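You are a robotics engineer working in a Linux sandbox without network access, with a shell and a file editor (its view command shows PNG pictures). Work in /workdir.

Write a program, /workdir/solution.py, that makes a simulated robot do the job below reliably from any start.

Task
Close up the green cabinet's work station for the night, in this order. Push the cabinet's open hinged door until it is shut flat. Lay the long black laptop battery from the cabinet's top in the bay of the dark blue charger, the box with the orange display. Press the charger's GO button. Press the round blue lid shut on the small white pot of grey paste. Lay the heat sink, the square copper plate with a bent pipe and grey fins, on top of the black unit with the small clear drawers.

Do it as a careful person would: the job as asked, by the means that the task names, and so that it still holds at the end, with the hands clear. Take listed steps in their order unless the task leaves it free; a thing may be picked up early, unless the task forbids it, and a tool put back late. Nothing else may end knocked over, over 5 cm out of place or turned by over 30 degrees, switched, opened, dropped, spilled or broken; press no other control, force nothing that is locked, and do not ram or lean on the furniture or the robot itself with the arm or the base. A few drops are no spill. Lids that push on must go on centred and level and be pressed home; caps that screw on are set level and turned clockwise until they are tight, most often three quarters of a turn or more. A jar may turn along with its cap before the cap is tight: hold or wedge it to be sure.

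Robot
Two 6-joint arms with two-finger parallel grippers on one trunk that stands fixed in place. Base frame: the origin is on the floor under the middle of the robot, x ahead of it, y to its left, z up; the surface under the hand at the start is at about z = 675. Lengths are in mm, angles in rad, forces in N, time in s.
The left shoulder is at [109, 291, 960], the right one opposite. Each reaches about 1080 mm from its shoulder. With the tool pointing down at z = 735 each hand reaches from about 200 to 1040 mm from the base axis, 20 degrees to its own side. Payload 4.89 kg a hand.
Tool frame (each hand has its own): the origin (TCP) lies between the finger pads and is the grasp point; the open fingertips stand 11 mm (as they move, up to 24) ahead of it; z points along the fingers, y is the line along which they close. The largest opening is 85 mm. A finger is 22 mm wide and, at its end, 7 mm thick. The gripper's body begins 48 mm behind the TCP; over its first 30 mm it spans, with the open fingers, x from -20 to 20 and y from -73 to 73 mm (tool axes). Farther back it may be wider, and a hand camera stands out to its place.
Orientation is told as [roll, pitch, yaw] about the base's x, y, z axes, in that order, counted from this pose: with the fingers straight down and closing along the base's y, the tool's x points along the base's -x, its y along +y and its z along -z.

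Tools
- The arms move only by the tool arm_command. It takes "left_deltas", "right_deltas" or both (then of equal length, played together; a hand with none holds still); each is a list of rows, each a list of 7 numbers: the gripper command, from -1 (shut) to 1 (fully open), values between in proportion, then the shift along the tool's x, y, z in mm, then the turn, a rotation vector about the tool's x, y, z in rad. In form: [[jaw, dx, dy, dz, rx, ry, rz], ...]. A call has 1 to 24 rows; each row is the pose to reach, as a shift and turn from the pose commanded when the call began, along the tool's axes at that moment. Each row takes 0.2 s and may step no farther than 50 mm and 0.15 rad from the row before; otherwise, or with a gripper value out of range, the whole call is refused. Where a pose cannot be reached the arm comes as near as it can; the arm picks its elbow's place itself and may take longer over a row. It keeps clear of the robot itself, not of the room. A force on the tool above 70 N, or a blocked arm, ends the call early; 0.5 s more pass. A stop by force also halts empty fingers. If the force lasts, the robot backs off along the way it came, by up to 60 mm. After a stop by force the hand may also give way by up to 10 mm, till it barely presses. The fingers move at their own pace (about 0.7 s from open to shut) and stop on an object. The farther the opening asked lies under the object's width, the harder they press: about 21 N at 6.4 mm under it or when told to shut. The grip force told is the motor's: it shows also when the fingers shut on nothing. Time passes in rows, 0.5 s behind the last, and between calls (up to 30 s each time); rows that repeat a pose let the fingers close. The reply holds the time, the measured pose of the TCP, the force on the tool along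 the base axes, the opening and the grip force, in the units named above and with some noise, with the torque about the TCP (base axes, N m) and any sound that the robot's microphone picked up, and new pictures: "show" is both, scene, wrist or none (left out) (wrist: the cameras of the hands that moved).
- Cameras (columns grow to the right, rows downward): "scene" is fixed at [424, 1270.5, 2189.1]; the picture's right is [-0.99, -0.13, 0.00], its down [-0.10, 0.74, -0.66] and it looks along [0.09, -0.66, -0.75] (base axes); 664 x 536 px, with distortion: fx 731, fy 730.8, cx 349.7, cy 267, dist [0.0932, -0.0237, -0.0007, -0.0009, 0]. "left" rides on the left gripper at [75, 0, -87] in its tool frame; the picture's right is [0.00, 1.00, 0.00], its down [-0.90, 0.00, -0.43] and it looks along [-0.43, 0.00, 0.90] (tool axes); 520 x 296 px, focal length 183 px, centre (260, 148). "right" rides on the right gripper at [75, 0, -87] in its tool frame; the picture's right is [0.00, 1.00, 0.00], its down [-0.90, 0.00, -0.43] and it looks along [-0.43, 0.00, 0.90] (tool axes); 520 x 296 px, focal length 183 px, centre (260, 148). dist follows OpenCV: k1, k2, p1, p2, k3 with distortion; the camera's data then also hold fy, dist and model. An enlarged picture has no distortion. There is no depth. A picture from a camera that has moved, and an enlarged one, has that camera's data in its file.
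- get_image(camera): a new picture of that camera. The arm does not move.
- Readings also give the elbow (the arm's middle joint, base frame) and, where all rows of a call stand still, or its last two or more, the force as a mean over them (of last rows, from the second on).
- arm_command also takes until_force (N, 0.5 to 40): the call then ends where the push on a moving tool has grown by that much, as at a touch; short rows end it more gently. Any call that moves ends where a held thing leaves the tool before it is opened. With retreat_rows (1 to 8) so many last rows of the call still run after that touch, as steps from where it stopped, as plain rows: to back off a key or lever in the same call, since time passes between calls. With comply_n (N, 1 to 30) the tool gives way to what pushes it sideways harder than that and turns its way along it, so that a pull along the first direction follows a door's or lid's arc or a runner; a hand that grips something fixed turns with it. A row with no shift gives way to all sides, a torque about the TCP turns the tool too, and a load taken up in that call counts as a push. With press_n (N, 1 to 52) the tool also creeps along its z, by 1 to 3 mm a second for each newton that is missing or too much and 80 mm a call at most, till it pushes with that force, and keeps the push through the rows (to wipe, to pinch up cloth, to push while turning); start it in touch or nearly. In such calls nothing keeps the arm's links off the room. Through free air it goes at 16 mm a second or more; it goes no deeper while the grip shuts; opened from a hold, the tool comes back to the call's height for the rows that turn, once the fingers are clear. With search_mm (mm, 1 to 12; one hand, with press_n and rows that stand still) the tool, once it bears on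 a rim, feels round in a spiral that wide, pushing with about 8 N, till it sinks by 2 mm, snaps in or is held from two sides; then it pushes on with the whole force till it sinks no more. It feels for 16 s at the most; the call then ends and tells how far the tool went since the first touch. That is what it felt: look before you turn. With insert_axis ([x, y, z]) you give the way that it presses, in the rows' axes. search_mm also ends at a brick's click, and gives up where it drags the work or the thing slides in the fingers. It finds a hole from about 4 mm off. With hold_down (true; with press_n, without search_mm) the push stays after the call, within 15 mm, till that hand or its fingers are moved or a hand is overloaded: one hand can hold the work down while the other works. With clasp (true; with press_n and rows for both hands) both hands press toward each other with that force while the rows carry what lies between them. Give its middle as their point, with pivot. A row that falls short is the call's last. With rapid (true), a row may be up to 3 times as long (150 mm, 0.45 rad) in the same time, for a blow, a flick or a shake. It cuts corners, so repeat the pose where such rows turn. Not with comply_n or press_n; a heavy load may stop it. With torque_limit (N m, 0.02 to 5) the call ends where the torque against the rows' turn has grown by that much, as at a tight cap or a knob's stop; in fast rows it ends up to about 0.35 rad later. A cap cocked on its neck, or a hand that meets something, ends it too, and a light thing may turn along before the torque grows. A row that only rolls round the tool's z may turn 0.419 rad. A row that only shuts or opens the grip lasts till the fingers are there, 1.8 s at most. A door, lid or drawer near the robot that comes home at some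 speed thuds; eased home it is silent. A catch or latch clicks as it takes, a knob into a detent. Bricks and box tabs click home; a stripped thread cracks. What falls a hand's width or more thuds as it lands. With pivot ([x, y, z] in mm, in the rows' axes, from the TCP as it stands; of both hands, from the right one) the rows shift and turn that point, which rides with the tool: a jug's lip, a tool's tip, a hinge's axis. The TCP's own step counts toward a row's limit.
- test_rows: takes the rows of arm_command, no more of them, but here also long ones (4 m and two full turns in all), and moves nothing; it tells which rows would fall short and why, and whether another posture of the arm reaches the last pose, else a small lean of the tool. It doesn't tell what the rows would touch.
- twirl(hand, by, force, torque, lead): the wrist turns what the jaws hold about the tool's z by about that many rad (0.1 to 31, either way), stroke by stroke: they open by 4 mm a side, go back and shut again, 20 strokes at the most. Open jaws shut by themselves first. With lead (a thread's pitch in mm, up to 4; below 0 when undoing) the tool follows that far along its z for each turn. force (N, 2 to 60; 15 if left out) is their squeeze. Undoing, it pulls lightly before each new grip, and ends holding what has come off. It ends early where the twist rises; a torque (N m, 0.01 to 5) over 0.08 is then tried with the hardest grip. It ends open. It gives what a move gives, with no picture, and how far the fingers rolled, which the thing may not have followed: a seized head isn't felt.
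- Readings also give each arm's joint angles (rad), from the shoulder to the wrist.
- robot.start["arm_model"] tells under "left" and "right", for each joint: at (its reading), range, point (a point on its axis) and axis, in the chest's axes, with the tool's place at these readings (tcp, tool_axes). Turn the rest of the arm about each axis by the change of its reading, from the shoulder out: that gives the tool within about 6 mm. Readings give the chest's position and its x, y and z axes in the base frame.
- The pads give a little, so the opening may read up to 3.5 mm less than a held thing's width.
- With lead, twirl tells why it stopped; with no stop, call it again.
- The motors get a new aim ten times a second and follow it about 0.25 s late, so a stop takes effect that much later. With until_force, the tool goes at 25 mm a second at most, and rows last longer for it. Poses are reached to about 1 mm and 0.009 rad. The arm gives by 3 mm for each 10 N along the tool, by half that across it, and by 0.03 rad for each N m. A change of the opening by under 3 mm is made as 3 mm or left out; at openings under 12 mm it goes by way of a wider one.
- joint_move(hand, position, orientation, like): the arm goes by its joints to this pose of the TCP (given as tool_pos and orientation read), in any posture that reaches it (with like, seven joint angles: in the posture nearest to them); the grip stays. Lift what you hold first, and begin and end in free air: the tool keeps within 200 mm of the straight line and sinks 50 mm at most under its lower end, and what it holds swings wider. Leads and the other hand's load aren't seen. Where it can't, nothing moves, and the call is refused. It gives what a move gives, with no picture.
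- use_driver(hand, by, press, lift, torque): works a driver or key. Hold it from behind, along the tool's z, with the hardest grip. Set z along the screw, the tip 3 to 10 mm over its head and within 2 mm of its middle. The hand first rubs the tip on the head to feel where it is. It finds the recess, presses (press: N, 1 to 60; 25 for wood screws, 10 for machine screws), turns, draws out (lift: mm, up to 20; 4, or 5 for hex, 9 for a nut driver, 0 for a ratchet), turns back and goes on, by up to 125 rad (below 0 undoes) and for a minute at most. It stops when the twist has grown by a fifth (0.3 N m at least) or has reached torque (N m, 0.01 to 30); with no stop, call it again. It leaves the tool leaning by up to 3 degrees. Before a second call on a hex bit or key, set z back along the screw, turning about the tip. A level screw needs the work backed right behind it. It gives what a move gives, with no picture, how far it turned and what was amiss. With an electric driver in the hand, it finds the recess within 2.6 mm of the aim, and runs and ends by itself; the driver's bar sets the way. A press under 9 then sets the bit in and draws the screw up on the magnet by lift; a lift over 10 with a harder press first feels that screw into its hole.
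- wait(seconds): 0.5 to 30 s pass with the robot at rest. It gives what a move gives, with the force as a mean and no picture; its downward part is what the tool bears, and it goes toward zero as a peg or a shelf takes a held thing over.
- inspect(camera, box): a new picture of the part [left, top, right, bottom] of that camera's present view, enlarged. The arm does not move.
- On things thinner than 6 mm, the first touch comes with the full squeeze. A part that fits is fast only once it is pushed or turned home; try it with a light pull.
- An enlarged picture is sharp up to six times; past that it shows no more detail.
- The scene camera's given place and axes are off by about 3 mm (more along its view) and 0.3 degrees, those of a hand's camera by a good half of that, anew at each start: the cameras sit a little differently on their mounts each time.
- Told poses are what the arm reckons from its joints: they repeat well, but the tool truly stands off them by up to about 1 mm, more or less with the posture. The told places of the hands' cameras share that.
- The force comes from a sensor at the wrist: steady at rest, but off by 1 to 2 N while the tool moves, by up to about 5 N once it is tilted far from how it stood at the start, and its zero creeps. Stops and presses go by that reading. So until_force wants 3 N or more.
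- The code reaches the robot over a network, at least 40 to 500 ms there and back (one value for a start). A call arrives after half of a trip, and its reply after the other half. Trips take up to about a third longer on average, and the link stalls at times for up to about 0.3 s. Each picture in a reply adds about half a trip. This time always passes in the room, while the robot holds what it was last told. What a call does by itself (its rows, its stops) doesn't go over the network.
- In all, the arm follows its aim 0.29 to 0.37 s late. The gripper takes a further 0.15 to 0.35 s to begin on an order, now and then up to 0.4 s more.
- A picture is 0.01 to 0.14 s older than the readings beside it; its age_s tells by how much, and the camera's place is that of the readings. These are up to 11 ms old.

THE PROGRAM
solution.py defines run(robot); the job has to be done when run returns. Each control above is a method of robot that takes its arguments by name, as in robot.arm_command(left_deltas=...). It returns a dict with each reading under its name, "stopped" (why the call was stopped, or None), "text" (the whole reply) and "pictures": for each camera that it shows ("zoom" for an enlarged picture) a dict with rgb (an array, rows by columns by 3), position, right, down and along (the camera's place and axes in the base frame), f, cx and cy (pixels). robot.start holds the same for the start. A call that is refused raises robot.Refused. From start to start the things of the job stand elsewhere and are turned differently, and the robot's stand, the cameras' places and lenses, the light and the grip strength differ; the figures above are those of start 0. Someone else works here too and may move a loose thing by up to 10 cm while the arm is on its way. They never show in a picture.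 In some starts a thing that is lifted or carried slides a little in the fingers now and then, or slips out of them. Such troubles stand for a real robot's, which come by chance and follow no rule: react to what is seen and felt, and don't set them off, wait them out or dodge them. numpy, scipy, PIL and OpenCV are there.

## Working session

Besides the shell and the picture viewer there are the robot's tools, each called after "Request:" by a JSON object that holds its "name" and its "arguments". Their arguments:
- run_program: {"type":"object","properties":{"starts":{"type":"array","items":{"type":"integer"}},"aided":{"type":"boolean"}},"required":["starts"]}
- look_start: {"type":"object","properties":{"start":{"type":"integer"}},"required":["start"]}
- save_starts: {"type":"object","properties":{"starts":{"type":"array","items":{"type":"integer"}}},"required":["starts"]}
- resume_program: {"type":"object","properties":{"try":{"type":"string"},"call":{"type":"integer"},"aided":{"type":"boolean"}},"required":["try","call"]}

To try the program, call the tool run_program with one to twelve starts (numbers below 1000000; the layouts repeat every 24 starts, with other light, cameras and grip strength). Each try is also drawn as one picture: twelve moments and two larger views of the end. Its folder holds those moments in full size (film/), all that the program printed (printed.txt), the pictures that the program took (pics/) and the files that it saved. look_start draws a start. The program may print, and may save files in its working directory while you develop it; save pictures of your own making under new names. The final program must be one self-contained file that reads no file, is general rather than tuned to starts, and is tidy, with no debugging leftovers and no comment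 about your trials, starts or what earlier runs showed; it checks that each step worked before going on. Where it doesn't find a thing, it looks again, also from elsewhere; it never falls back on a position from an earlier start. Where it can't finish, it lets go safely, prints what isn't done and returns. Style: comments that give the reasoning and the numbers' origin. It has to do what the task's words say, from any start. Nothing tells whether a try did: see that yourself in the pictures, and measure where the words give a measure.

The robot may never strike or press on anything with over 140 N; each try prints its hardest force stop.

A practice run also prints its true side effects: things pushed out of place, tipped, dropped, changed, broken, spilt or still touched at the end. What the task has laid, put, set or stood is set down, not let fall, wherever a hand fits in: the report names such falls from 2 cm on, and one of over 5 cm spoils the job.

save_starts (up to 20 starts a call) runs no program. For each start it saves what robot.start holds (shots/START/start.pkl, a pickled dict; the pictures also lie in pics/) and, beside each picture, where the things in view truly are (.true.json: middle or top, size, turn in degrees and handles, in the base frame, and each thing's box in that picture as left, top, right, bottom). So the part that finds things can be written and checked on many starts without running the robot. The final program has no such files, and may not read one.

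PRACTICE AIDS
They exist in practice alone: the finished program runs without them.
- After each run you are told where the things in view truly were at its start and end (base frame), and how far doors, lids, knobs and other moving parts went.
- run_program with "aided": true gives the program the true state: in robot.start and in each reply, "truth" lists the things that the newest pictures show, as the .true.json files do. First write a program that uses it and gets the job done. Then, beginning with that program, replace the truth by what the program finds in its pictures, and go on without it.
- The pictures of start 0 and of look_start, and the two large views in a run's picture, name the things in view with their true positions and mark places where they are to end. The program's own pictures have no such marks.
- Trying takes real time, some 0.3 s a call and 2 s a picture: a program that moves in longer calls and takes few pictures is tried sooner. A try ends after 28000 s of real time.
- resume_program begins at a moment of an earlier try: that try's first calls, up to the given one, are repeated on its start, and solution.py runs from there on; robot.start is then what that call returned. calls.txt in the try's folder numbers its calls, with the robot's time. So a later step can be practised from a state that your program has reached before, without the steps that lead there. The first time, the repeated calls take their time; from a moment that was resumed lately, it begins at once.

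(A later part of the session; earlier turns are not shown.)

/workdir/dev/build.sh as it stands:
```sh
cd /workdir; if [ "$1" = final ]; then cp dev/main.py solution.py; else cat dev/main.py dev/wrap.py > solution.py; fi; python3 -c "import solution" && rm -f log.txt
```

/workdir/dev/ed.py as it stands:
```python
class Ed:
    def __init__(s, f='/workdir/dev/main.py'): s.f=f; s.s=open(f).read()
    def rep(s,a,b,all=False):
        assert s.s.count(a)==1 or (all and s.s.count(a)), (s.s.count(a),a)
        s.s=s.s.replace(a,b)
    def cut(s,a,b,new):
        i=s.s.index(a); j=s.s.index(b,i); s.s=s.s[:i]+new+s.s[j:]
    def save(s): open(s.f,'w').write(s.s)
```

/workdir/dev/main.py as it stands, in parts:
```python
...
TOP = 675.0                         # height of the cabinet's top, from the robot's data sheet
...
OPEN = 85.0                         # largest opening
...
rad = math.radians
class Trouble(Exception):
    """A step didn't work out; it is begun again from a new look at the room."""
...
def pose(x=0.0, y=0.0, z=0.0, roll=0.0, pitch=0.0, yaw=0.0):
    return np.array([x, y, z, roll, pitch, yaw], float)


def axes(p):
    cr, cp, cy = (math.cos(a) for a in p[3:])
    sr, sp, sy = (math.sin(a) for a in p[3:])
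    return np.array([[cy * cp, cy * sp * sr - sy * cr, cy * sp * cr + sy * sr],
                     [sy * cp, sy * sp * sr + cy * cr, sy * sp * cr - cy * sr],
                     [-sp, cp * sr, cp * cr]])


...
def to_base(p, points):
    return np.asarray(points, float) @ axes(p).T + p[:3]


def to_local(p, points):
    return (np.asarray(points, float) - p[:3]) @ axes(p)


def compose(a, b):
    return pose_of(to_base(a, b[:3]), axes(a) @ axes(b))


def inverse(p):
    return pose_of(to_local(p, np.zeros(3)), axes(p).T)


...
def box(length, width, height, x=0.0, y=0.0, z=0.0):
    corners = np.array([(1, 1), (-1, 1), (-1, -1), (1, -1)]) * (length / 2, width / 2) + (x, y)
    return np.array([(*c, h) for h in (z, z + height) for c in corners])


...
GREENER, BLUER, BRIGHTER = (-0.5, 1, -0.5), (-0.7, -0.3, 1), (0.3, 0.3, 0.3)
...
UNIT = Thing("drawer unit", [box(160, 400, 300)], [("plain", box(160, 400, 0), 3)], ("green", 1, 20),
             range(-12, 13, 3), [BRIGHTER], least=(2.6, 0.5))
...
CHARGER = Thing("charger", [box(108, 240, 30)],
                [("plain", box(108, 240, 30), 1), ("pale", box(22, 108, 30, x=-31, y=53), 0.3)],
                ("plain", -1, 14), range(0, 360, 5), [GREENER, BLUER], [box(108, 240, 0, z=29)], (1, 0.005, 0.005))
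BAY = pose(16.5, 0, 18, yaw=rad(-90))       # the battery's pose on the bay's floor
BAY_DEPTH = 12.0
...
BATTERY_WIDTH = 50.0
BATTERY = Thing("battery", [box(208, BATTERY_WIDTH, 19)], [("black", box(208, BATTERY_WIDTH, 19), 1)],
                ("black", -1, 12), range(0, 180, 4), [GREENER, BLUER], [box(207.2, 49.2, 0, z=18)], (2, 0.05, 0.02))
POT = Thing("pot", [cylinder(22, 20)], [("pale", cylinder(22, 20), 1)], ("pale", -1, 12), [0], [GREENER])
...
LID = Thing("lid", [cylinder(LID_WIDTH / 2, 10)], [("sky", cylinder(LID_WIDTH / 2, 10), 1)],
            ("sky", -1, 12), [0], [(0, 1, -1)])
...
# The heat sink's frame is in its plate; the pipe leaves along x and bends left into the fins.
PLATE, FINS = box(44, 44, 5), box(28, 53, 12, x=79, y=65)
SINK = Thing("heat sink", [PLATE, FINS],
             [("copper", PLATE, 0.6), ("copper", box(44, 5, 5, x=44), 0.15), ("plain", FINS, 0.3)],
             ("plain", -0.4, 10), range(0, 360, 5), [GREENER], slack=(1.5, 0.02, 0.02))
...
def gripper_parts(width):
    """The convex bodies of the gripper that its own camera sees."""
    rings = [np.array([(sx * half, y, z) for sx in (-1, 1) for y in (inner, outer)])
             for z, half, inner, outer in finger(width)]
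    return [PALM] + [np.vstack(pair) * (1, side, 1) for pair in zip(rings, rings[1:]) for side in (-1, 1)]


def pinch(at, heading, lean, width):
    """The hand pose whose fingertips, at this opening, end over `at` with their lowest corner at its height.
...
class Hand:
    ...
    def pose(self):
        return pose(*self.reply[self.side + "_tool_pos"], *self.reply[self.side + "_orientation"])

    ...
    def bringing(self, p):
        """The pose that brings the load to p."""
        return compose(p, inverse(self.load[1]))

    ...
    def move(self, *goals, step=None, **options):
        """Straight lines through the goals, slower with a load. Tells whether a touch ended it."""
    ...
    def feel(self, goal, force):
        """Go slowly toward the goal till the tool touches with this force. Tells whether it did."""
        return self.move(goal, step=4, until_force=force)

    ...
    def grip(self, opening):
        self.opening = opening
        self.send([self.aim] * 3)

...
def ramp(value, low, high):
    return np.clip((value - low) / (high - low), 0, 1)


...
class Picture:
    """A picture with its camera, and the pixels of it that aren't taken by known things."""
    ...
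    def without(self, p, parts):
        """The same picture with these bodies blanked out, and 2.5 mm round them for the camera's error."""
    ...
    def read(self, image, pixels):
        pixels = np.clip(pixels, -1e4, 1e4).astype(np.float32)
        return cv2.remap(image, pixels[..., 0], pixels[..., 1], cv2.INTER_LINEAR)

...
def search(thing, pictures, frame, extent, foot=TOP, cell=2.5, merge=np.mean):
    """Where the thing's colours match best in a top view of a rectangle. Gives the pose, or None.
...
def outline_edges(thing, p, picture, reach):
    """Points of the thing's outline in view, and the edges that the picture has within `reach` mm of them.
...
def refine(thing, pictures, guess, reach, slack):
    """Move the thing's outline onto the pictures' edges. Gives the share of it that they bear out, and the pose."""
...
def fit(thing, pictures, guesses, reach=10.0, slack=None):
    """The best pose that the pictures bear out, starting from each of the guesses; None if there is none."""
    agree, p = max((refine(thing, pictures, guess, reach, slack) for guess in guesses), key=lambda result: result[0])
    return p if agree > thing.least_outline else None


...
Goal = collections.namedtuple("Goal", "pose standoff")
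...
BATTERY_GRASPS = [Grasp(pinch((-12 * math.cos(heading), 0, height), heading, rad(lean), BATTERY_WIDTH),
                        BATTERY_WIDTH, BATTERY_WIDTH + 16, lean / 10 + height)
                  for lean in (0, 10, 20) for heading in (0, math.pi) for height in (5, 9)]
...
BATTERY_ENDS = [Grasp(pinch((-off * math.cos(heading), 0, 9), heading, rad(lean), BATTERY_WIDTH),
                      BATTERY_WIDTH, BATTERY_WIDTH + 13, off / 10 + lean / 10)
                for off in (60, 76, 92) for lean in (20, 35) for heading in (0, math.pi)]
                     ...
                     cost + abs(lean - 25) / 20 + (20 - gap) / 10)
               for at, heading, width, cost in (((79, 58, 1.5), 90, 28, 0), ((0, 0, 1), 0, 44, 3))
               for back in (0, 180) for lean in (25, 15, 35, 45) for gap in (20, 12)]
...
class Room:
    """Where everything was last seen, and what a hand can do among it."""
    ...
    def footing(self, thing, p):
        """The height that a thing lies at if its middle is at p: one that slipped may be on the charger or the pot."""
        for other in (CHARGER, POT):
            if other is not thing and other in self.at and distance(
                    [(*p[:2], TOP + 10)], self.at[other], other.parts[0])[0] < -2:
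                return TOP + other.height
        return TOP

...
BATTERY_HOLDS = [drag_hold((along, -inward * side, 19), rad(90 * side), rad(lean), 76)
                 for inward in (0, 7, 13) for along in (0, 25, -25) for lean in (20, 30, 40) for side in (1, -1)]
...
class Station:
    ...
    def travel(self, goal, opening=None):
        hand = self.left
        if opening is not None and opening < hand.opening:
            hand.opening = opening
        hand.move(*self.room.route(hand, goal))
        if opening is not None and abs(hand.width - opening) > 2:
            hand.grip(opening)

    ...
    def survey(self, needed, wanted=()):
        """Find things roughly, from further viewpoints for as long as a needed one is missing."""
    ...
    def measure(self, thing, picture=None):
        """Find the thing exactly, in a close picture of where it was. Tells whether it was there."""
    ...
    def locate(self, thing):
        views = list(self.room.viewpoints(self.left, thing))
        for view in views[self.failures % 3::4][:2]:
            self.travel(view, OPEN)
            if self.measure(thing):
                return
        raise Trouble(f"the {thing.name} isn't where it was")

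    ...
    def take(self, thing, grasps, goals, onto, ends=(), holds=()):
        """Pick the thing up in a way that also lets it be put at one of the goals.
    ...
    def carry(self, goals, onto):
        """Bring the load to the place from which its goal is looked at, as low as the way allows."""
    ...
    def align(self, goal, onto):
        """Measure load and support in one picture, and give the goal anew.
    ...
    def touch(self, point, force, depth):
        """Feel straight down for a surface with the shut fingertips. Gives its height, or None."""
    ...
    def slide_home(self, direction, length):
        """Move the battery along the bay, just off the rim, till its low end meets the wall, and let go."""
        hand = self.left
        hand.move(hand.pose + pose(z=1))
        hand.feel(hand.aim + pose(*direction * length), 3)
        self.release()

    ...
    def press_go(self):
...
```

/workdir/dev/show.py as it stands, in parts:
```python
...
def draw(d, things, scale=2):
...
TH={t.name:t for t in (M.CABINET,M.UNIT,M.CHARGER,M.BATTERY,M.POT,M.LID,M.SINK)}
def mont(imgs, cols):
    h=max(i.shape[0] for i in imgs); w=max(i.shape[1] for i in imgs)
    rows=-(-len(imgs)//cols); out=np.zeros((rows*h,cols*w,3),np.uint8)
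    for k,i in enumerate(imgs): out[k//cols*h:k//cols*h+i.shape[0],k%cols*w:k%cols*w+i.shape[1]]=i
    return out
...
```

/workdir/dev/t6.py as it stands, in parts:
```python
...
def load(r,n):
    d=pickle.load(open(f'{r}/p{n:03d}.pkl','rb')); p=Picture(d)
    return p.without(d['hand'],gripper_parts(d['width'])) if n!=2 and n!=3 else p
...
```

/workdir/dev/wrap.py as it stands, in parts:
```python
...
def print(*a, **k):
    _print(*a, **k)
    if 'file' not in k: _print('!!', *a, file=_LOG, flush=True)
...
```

View /tmp/a.png

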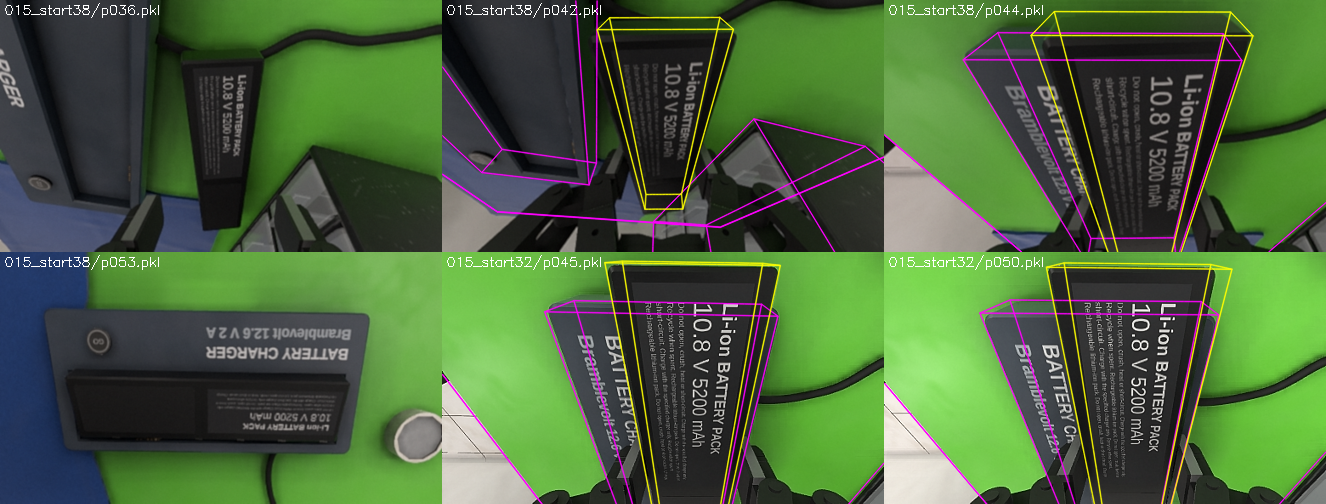

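```bash
cd /workdir && grep -B3 "fit charger.*err \[ *[-0-9.]* *-[4-7]" runs/01[45]*/log.txt | grep inspect | cut -c1-90; cat > dev/edges.py <<'EOF'
import sys,pickle; sys.path.insert(0,'/workdir/dev')
from main import *
from show import mont,draw,TH
ims=[]
for f in sys.argv[3:]:
    d=pickle.load(open(f,'rb')); p=Picture(d).without(d['hand'],gripper_parts(d['width'])); th=TH[sys.argv[2]]
    if d['load'] and d['load'][0]!=th.name: p=p.without(compose(d['hand'],d['load'][1]),TH[d['load'][0]].parts)
    a,q=refine(th,[p],d['at'][th.name],8,(2,.003,.003))
    s=660/d['rgb'].shape[1]; im=draw(d,[(th.outline,q,(255,0,255))],s)
    _,_,e,st,_=outline_edges(th,q,p,5)
    for x,k in zip(e,st): cv2.circle(im,tuple(int(v) for v in (x+.5)*s),1,(255,255,0) if k>18 else (255,0,0),-1)
    ims.append(im); print(a,q.round(2))
cv2.imwrite(sys.argv[1],mont(ims,2)[...,::-1])
EOF
python dev/edges.py /tmp/a.png charger runs/014_start1/p045.pkl runs/015_start32/p045.pkl; grep -E "touch>feel|search battery|fit battery|!!" runs/015_start32/log.txt | tail -9 | head -6| cut -c1-130
```

```text
runs/014_start1/log.txt-45 seat_battery>lower_battery>align>look inspect {'camera': 'left'
runs/014_start7/log.txt-31 seat_battery>lower_battery>align>look inspect {'camera': 'left'
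runs/015_start25/log.txt-46 seat_battery>lower_battery>align>look inspect {'camera': 'left
runs/015_start30/log.txt-47 seat_battery>lower_battery>align>look inspect {'camera': 'left
0.7090909090909091 [ 6.3934e+02  4.2800e+01  6.7493e+02  0.0000e+00 -0.0000e+00 -1.0000e-02]
0.9152542372881356 [636.21  51.91 674.76  -0.    -0.    -0.  ]
      fit battery None 
315 519.5 seat_battery>touch>feel>move 6 [650.5 46.7 739.1 0.2 -0.1 29.7] F [0.4, -0.4, 0.3] w 0.0 36.2 TOUCH
      search battery [648.8 52.6 705.0 0.0 0.0 88.0] err [ -3.2 -74.4   2.5] yaw -91.0 tilt 5
      search battery [648.8 52.6 705.0 0.0 0.0 88.0] err [ -3.2 -74.4   2.5] yaw -91.0 tilt 5
      fit battery None 
331 547.5 seat_battery>touch>feel>move 6 [651.0 45.6 738.8 -0.2 0.0 30.0] F [0.4, -0.8, 1.4] w 0.0 36.2 TOUCH
```

View /tmp/a.png

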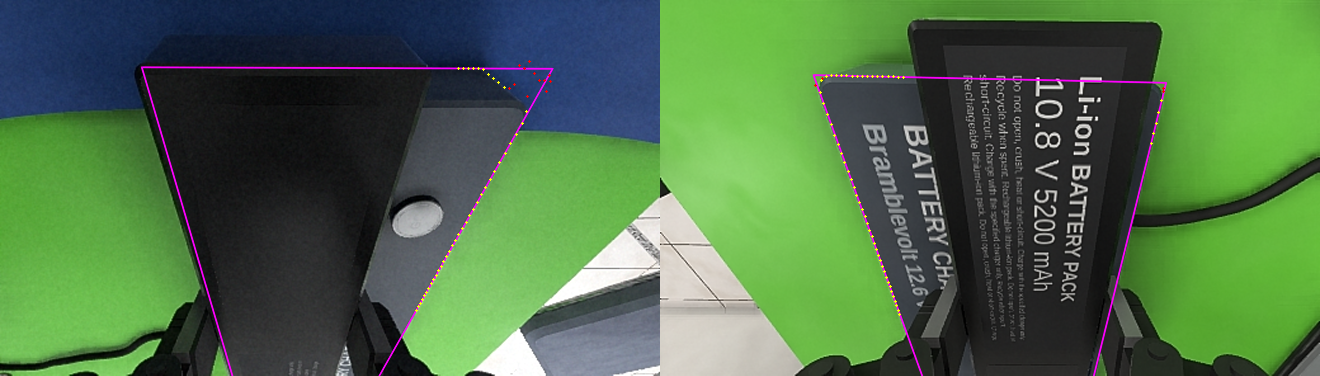

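```bash
cd /workdir && cat > /tmp/e5.py <<'EOF'
import sys; sys.path.insert(0,'/workdir/dev')
from ed import Ed
e=Ed()
e.cut('''def colours(rgb):''','''class Picture:''','''def greenness(rgb):
    r, g, b = cv2.split(rgb)
    return ramp((g - np.maximum(r, b)) / (g + 15), 0.12, 0.28)


def balanced(rgb):
    """The picture freed of the light's strength and cast: the cabinet's green is brought to its daylight shade."""
    green = rgb[greenness(rgb) > 0.9]
    return rgb * ((88, 156, 56) / np.median(green, 0)).astype(np.float32) if len(green) > rgb.size / 100 else rgb


def colours(rgb):
    """Soft maps of the colours that tell the things apart."""
    r, g, b = cv2.split(rgb)
    green = greenness(rgb)
    blue = ramp((b - r) / (b + 15), 0.3, 0.45)
    copper = ramp((r - g) / (r + 15), 0.1, 0.25)
    plain = (1 - green) * (1 - blue)
    return {"green": green, "copper": copper, "plain": plain,
            "sky": blue * ramp(g, 72, 92),
            # The charger's bay is nearly as dark as the battery, but bluish.
            "black": plain * (1 - ramp((r + g + b) / 3 + 3 * np.maximum(b - r - 2, 0), 42, 62)),
            "pale": plain * (1 - copper) * ramp(g, 75, 105)}


''')
e.rep('''self.rgb = cv2.GaussianBlur(data["rgb"].astype(np.float32), (0, 0), 0.8)''','''self.rgb = balanced(cv2.GaussianBlur(data["rgb"].astype(np.float32), (0, 0), 0.8))''')
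e.save()
EOF
cp dev/main.py dev/main_v2.py; python /tmp/e5.py; cat > dev/t8.py <<'EOF'
# replay the searches and fits of survey / measure pictures against the truth
import sys,pickle,glob,os,re,importlib; sys.path.insert(0,'/workdir/dev')
import numpy as np
from multiprocessing import Pool
M=importlib.import_module(sys.argv[1])
N={'charger':'battery charger','battery':'high-capacity spare battery','pot':'thermal paste pot','lid':'paste pot lid','heat sink':'copper heat sink'}
TH={t.name:t for t in (M.CABINET,M.UNIT,M.CHARGER,M.BATTERY,M.POT,M.LID,M.SINK)}
def jobs(r):
    L=open(r+'/log.txt').read().split('\n'); out=[]; cnt={}
    for k,l in enumerate(L):
        m=re.match(r'(\d+) (\S*look) ',l)
        if not m: continue
        names=[]
        for x in L[k+1:]:
            mm=re.match(r' +search (charger|battery|pot|lid|heat sink) ',x)
            if mm and mm.group(1) not in names: names.append(mm.group(1))
            if not x.startswith(' '): break
        kind='survey' if 'survey' in m.group(2) else 'measure'
        for n in names:
            cnt[kind,n]=cnt.get((kind,n),0)+1
            if cnt[kind,n]<=(2 if kind=='survey' else 6): out.append((f'{r}/p{int(m.group(1)):03d}.pkl',kind,n))
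    return out
def one(j):
    f,kind,n=j; d=pickle.load(open(f,'rb')); th=TH[n]
    t={t['name']:t for t in d['truth'] or []}.get(N[n])
    if t is None: return None
    pic=M.Picture(d).without(d['hand'],M.gripper_parts(d['width']))
    st=object.__new__(M.Station); st.room=M.Room(); st.at=st.room.at; st.at.update({TH[k]:v for k,v in d['at'].items()})
    if kind=='survey': p=M.search(th,[pic.without(st.at[M.UNIT],M.UNIT.parts)],st.at[M.CABINET],(595,800))
    else:
        if th not in st.at: return None
        p=st.at[th] if st.measure(th,pic) else None
    if p is None: return j,None
    return j,(M.to_base(p,th.middle if n!='heat sink' else (28.5,35,5.5))-t['centre'])[:2]
if __name__=='__main__':
    J=[j for r in sorted(sum((glob.glob('/workdir/runs/'+g) for g in sys.argv[2:]),[])) for j in jobs(r)]
    R=[r for r in Pool().map(one,J) if r]
    for kind in ('survey','measure'):
        for n in N:
            rr=[(j,e) for j,e in R if j[1:]==(kind,n)]; good=[np.hypot(*e) for j,e in rr if e is not None and np.hypot(*e)<(15 if kind=='survey' else 7)]
            print(kind,n,len(rr),'rms %.1f'%np.sqrt(np.mean(np.square(good))),'bad:',*['%s:%s'%(re.sub(r'.*runs/(\d+)_start(\d+)/p(\d+).pkl',r'\1_\2/\3',j[0]),None if e is None else '%.0f'%np.hypot(*e)) for j,e in rr if e is None or np.hypot(*e)>=(15 if kind=='survey' else 7)])
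EOF
nproc; export OMP_NUM_THREADS=1; time python dev/t8.py main_v2 '01[45]*'; python dev/t8.py main '01[45]*'
```

```text
2
survey charger 21 rms 3.5 bad:
survey battery 20 rms 4.6 bad: 014_0/059:25 015_38/102:30
survey pot 27 rms 3.0 bad:
survey lid 27 rms 3.2 bad: 015_28/018:None 015_28/033:None
survey heat sink 27 rms 3.2 bad:
measure charger 47 rms 2.5 bad:
measure battery 83 rms 2.8 bad: 014_0/020:None 014_1/020:None 014_1/054:9 014_3/020:None 014_7/020:None 014_7/040:7 014_7/042:8 015_25/020:None 015_28/020:132 015_28/035:134 015_28/050:140 015_28/065:134 015_28/080:134 015_28/095:134 015_29/020:None 015_30/020:None 015_32/020:None 015_33/020:None 015_33/025:None 015_34/060:None 015_34/108:None 015_35/020:None 015_37/020:None 015_38/020:None
measure pot 12 rms 2.4 bad:
measure lid 24 rms 2.3 bad:
measure heat sink 23 rms 2.9 bad: 015_34/172:9
survey charger 21 rms 3.4 bad:
survey battery 20 rms 4.4 bad: 015_38/102:22
survey pot 27 rms 3.0 bad:
survey lid 27 rms 3.2 bad:
survey heat sink 27 rms 3.1 bad:
measure charger 47 rms 2.5 bad:
measure battery 83 rms 2.7 bad: 014_0/020:None 014_1/020:None 014_1/024:17 014_3/020:None 014_7/020:None 014_7/042:8 015_25/020:None 015_28/020:None 015_28/065:None 015_29/020:None 015_30/020:None 015_32/020:None 015_33/020:None 015_33/025:None 015_34/060:None 015_34/064:None 015_34/108:None 015_35/020:None 015_37/020:None 015_38/020:None
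measure pot 12 rms 2.4 bad:
measure lid 24 rms 2.3 bad:
measure heat sink 23 rms 2.9 bad: 015_34/172:9
real	0m52.650s
user	1m42.593s
sys	0m0.812s
```

```bash
cd /workdir && python dev/show.py /tmp/a.png 3 0.85 runs/014_start1/p024.pkl runs/015_start33/p025.pkl runs/015_start34/p060.pkl runs/015_start34/p064.pkl runs/015_start34/p108.pkl runs/015_start34/p172.pkl;  for x in "014_start1 24" "015_start33 25" "015_start34 60" "015_start34 108" "015_start34 172"; do set -- $x; grep -A3 "^$2 " runs/$1/log.txt | tail -2 | cut -c1-120; done
```

```text
      search battery [811.6 -4.4 675.0 0.0 0.0 92.0] err [ 0.6 -1.4 -1.5] yaw 91.0 tilt 4
      fit battery [809.7 -2.1 677.8 3.3 0.3 90.7] err [-0.8  0.9  1.2] yaw 91.0 tilt 4
!! lay the battery in the charger: the battery isn't where it was
26 50.1 recover>move 2 [852.1 169.2 812.6 -0.1 -35.0 -113.7] F [0.3, -0.1, -1.5] w 63.3 0.0 
      search charger [638.4 49.8 675.0 0.0 0.0 -0.1] err [ 0.4 -0.2  0. ] yaw -90.0 tilt 0
      fit charger [639.0 50.4 670.7 -0.1 0.1 -0.1] err [ 1.   0.4 -4.3] yaw -90.0 tilt 0
      search charger [638.4 47.8 675.0 0.0 0.0 -0.1] err [ 0.4 -2.2  0. ] yaw -90.0 tilt 0
      fit charger [639.7 50.2 671.4 0.0 0.0 -0.1] err [ 1.7  0.2 -3.6] yaw -90.0 tilt 0
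      search heat sink [926.4 277.3 675.0 0.0 0.0 289.9] err [1.  1.4 0.5] yaw -68.0 tilt 0
      fit heat sink [932.6 279.2 673.7 -3.4 -0.1 290.3] err [ 7.6  3.7 -2.9] yaw -68.0 tilt 0
```

View /tmp/a.png

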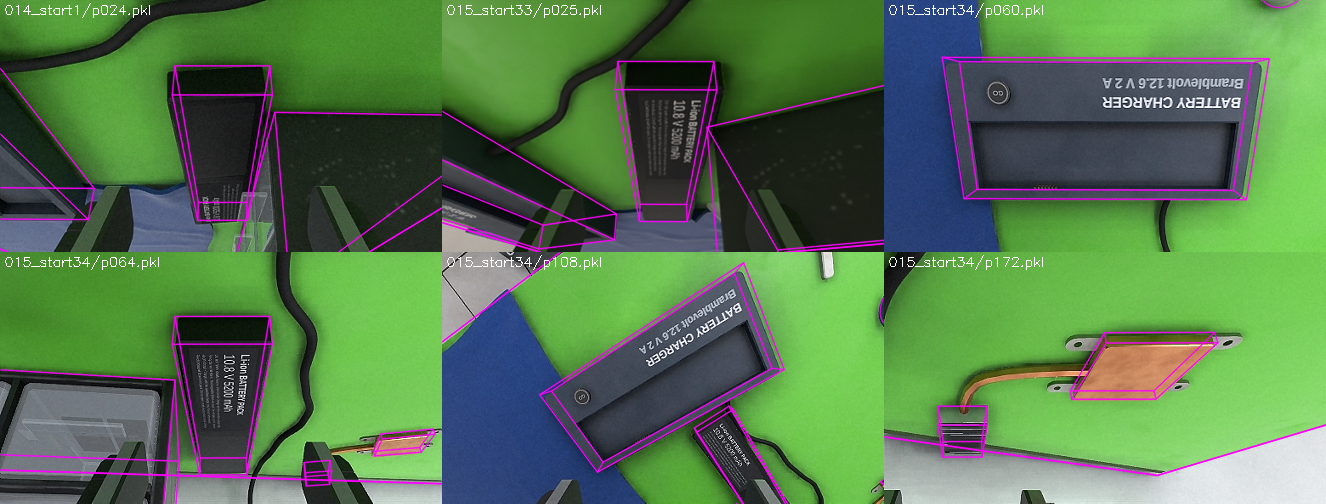

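```bash
cd /workdir && cat > /tmp/e6.py <<'EOF'
import sys; sys.path.insert(0,'/workdir/dev')
from ed import Ed
e=Ed()
e.cut('''        foot = last[2]
        for _ in range(2):''','''        if thing is BATTERY:
            found = by_label''','''        rough, foot = None, last[2]
        for _ in range(2):
            rough = search(thing, [picture], middle, (2 * thing.radius + 90,) * 2, foot, cell=2)
            if rough is not None:
                foot = self.room.footing(thing, rough)
        # Colours mislead in a slanting view, so the last pose is tried as well. On another thing
        # it may lie aslant, part way down into the bay or over the pot's rim.
        guesses = [p for p in (rough, last) if p is not None]
        found = fit(thing, [picture], guesses, slack=(6, 0.1, 0.05) if foot > TOP else None)
        # Against the bay's dark gap the battery's outline is faint; there its colour has to do.
        if found is None and thing is BATTERY and foot > TOP:
            found = rough
        if found is None:
            return False
''')
e.rep("pose(*to_base(found, (0, 0, thing.height))[:2], foot, yaw=found[5])","pose(*to_base(found, (0, 0, thing.height))[:2], self.room.footing(thing, found), yaw=found[5])")
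e.rep("slack=(1.5, 0.02, 0.02))","slack=(0.7, 0.005, 0.005))")
e.cut('''    def slide_home(self''','''    def press_go(self''','''    def slide_home(self, shift):
        """Move the battery along the bay, just off the rim, till its low end meets the wall, and let go.

        The fingers then nudge it to both sides, so that an edge which is left on the rim drops in.
        """
        hand = self.left
        hand.move(hand.pose + pose(z=1))
        hand.feel(hand.aim + pose(*shift), 3)
        hand.load = None
        hand.grip(BATTERY_WIDTH + 8)
        middle = hand.aim + pose(z=0.5)
        for side in (7, -7, 0):
            hand.move(compose(middle, pose(y=side)), step=3)
        hand.move(middle + pose(z=45))
        self.at[BATTERY] = compose(self.at[CHARGER], BAY) + pose(z=BAY_DEPTH)

    def lower_battery(self):
        """The bay is only 4 mm longer and wider than the battery. So the end in view goes in first, 10 mm short."""
        hand = self.left
        # From 35 mm toward the camera's side, the ends of both battery and charger are in view.
        goals = [Goal(BAY, (-35, 0, BAY_DEPTH + 14))]
        self.take(BATTERY, BATTERY_GRASPS, goals, CHARGER, BATTERY_ENDS, BATTERY_HOLDS)
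        bay = self.align(self.carry(goals, CHARGER), CHARGER)
        near = -math.copysign(1, math.cos(hand.load[1][5]))
        for aside in (0, 3, -3, 6, -6):
            dipped = hand.bringing(compose(bay, pose(-10 * near, aside, 6, pitch=rad(5) * near)))
            above = dipped + pose(z=BAY_DEPTH + 10)
            hand.move(above)
            hand.feel(dipped, 4)
            end = to_base(compose(hand.pose, hand.load[1]), (BATTERY.corners[:, 0].max() * near, 0, 0))
            if end[2] < bay[2] + BAY_DEPTH - 3.5:
                return self.slide_home(axes(bay)[:, 0] * near * 18)
            hand.move(above)
        raise Trouble("the battery doesn't go into the bay")

    def settle_battery(self, bay, heights):
        """Bring a battery that lies part way in onto the bay's middle line, and slide it toward its lower end."""
        hand = self.left
        grasp = pinch(to_base(bay, (0, 0, BAY_DEPTH + 1.5)), bay[5], 0, BATTERY_WIDTH)
        self.travel(grasp + pose(z=50), OPEN)
        hand.move(grasp + pose(z=20))
        hand.feel(grasp, 4)
        hand.grip(0)
        off = to_local(bay, self.at[BATTERY][:3])[0]
        # With an end on the rim, the touches differ by 9 mm; with none on the floor, the picture has to tell.
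        low_end = np.sign(heights[1] - heights[0]) if np.ptp(heights) > 4 else -np.sign(off)
        self.slide_home(axes(bay)[:, 0] * low_end * (abs(off) + 5 * (np.ptp(heights) > 4)))

    def seat_battery(self):
        hand = self.left
        self.survey([CHARGER, BATTERY], [POT, LID, SINK])
        for _ in range(4):
            self.locate(CHARGER)
            if self.at[BATTERY][2] == TOP or not self.measure(BATTERY, self.picture):
                self.locate(BATTERY)
            bay = compose(self.at[CHARGER], BAY)
            off = compose(inverse(bay), self.at[BATTERY])
            if abs(off[0]) > 20 or abs(off[1]) > 12 or abs(math.sin(off[5])) > 0.08:
                self.lower_battery()
                continue
            # With an end or a side on the rim, it stands at least 6 mm too high at one of these spots.
            heights = []
            for x in (80, -80):
                top = np.array([*to_base(bay, (x, 0, 0))[:2], TOP + BAY[2] + BATTERY.height])
                heights.append(self.touch(top, 5, 5) - top[2])
                hand.move(hand.pose + pose(z=35))
            if np.abs(heights).max() < 3.2:
                self.at[BATTERY] = bay
                return
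            if np.isnan(heights).any():
                raise Trouble("the battery isn't in the bay")
            self.settle_battery(bay, heights)
        raise Trouble("the battery doesn't lie flat in the bay")

''')
e.rep("Gives its height, or None.","Gives its height, or NaN.")
e.rep("return point[2] + hand.pose[2] - spot[2] if touched else None","return point[2] + hand.pose[2] - spot[2] if touched else math.nan")
e.rep('''        if height is None:
            raise Trouble("the lid isn't on the pot")''','''        if math.isnan(height):
            raise Trouble("the lid isn't on the pot")''')
e.save()
EOF
python /tmp/e6.py;  export OMP_NUM_THREADS=1; python dev/t8.py main '01[45]*' | tail -5; grep -h "seat_battery>touch>feel" runs/01[45]*/log.txt | awk '{print $7}' | tr '\n' ' '; grep -h "press_lid>touch>feel\|close_pot>touch>feel" runs/01[45]*/log.txt | awk '{print $7}' | tr '\n' ' '
```

```text
measure charger 47 rms 2.5 bad:
measure battery 83 rms 2.7 bad: 014_0/020:None 014_1/020:None 014_3/020:None 014_7/020:None 014_7/042:8 015_25/020:None 015_28/020:None 015_28/065:None 015_29/020:None 015_30/020:None 015_32/020:None 015_33/020:None 015_34/060:None 015_35/020:None 015_37/020:None 015_38/020:None
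measure pot 12 rms 2.4 bad:
measure lid 24 rms 2.3 bad:
measure heat sink 23 rms 2.5 bad: 014_7/083:None 015_34/172:None
735.7 735.7 735.9 737.3 736.6 730.5 730.6 730.8 730.8 730.7 730.8 731.0 730.9 735.9 735.8 747.7 747.9 747.7 747.8 741.3 740.8 740.7 739.6 739.6 739.5 739.6 739.6 739.1 738.8 736.0 736.0 735.8 735.7 745.0 744.8 744.9 744.8 745.2 744.6 745.2 744.8 744.9 744.9 745.2 745.2 745.0 745.8 746.1 746.1 746.1 746.2 746.1 745.8 746.0 745.9 745.4 746.0 746.0 746.2 746.2 746.0 745.9 746.0 746.2 722.0 722.1 723.1 722.7 722.0 721.9 722.0 722.1 722.1 722.0 721.8 
```

```bash
cd /workdir && sed -i 's/a,q=refine(th,\[p\],d\[.at.\]\[th.name\],8,(2,.003,.003))/a,q=refine(th,[p],d["at"][th.name],8,None)/' dev/edges.py && python dev/edges.py /tmp/a.png "heat sink" runs/014_start7/p083.pkl runs/015_start34/p172.pkl runs/014_start7/p081.pkl runs/015_start34/p170.pkl
```

```text
0.4551282051282051 [800.32 373.65 674.78  -0.     0.     4.7 ]
0.40540540540540543 [933.07 278.36 675.32  -0.    -0.     5.08]
0.75 [804.86 370.73 675.3   -0.     0.     4.7 ]
0.5447154471544715 [926.85 275.49 674.83  -0.     0.     5.09]
```

View /tmp/a.png

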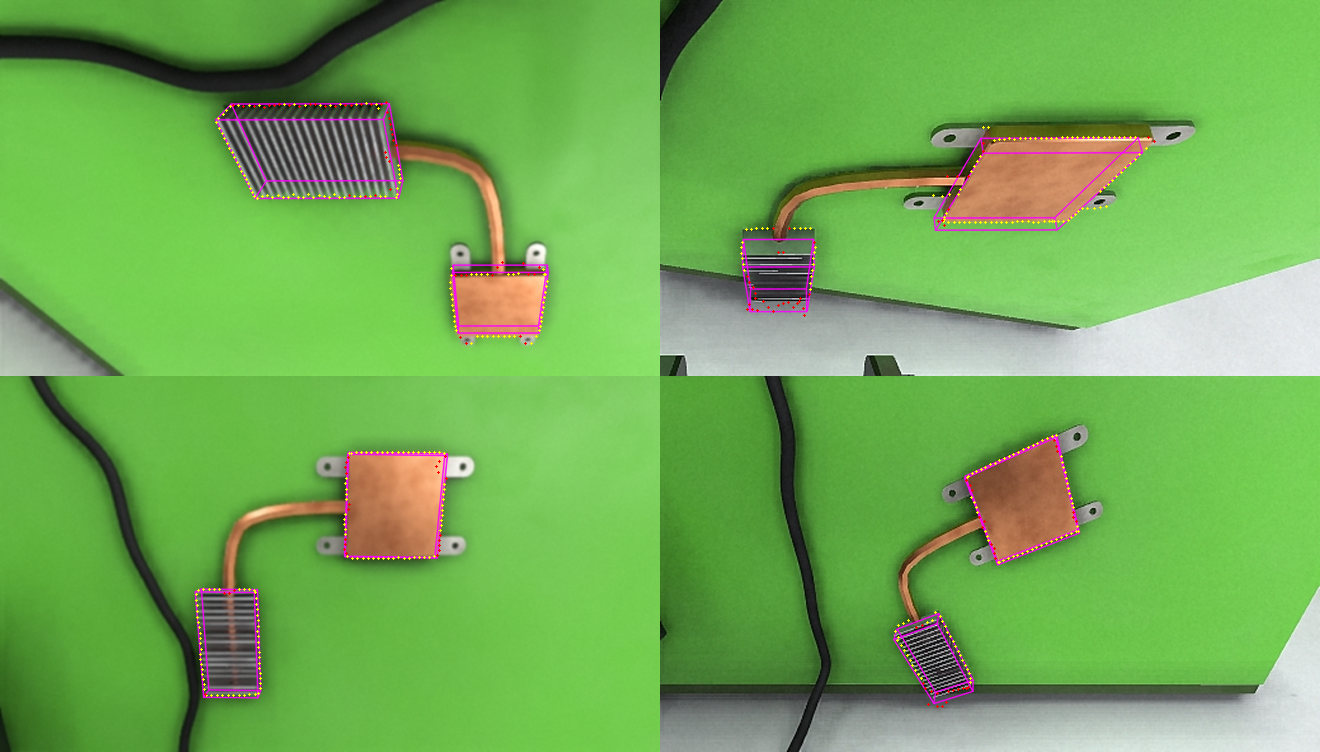

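```bash
cd /workdir && cat > dev/t9.py <<'EOF'
import sys,pickle,glob; sys.path.insert(0,'/workdir/dev'); sys.argv=['','main']
from t8 import jobs
from main import *
J=[j[0] for r in sorted(glob.glob('/workdir/runs/01[45]*')) for j in jobs(r) if j[1:]==('measure','heat sink')]
D=[]
for f in J:
    d=pickle.load(open(f,'rb')); D.append((Picture(d).without(d['hand'],gripper_parts(d['width'])),d['at']['heat sink']))
def score(v,show=False):
    SINK.outline=[box(v[0],v[1],0,z=v[2]),box(v[3],v[4],v[5],x=v[6],y=v[7])]
    a=[refine(SINK,[p],q,8,None)[0] for p,q in D]
    if show: print(np.round(a,2))
    return np.mean(a)
v=np.array([44,44,5,29,55,12,79,65.]); best=score(v,True)
for step in (1,.5):
  for k in range(8):
    for s in (step,-step):
        while True:
            w=v.copy(); w[k]+=s; sc=score(w)
            if sc>best+.002: best,v=sc,w
            else: break
  print(v,best)
score(v,True)
EOF
OMP_NUM_THREADS=1 python dev/t9.py
```

```text
[0.55 0.73 0.56 0.64 0.54 0.38 0.63 0.5  0.65 0.54 0.69 0.66 0.66 0.64
 0.54 0.63 0.63 0.68 0.68 0.67 0.65 0.64 0.66]
[45. 44.  6. 27. 52. 11. 79. 65.] 0.7829612584507675
[44.5 44.   6.  27.5 52.  11.  79.5 64.5] 0.8021312080191837
[0.79 0.94 0.79 0.84 0.84 0.68 0.8  0.71 0.83 0.83 0.87 0.85 0.81 0.66
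 0.86 0.85 0.72 0.67 0.67 0.85 0.85 0.86 0.85]
```

```bash
cd /workdir && python - <<'EOF'
import sys; sys.path.insert(0,'/workdir/dev')
from ed import Ed
e=Ed()
e.rep("PLATE, FINS = box(44, 44, 5), box(28, 53, 12, x=79, y=65)","PLATE, FINS = box(44, 44, 6), box(28, 52, 11, x=79.5, y=64.5)")
e.rep("range(0, 360, 5), [GREENER], slack=(0.7, 0.005, 0.005))","range(0, 360, 5), [GREENER], [box(44, 44, 0, z=6), FINS], (0.7, 0.005, 0.005))")
e.rep("((79, 58, 1.5), 90, 28, 0)","((79.5, 58, 1.5), 90, 28, 0)")
e.save()
s=open('dev/wrap.py').read()
open('dev/wrap.py','w').write(s)
EOF
sh dev/build.sh
```

```text
(no output)
```

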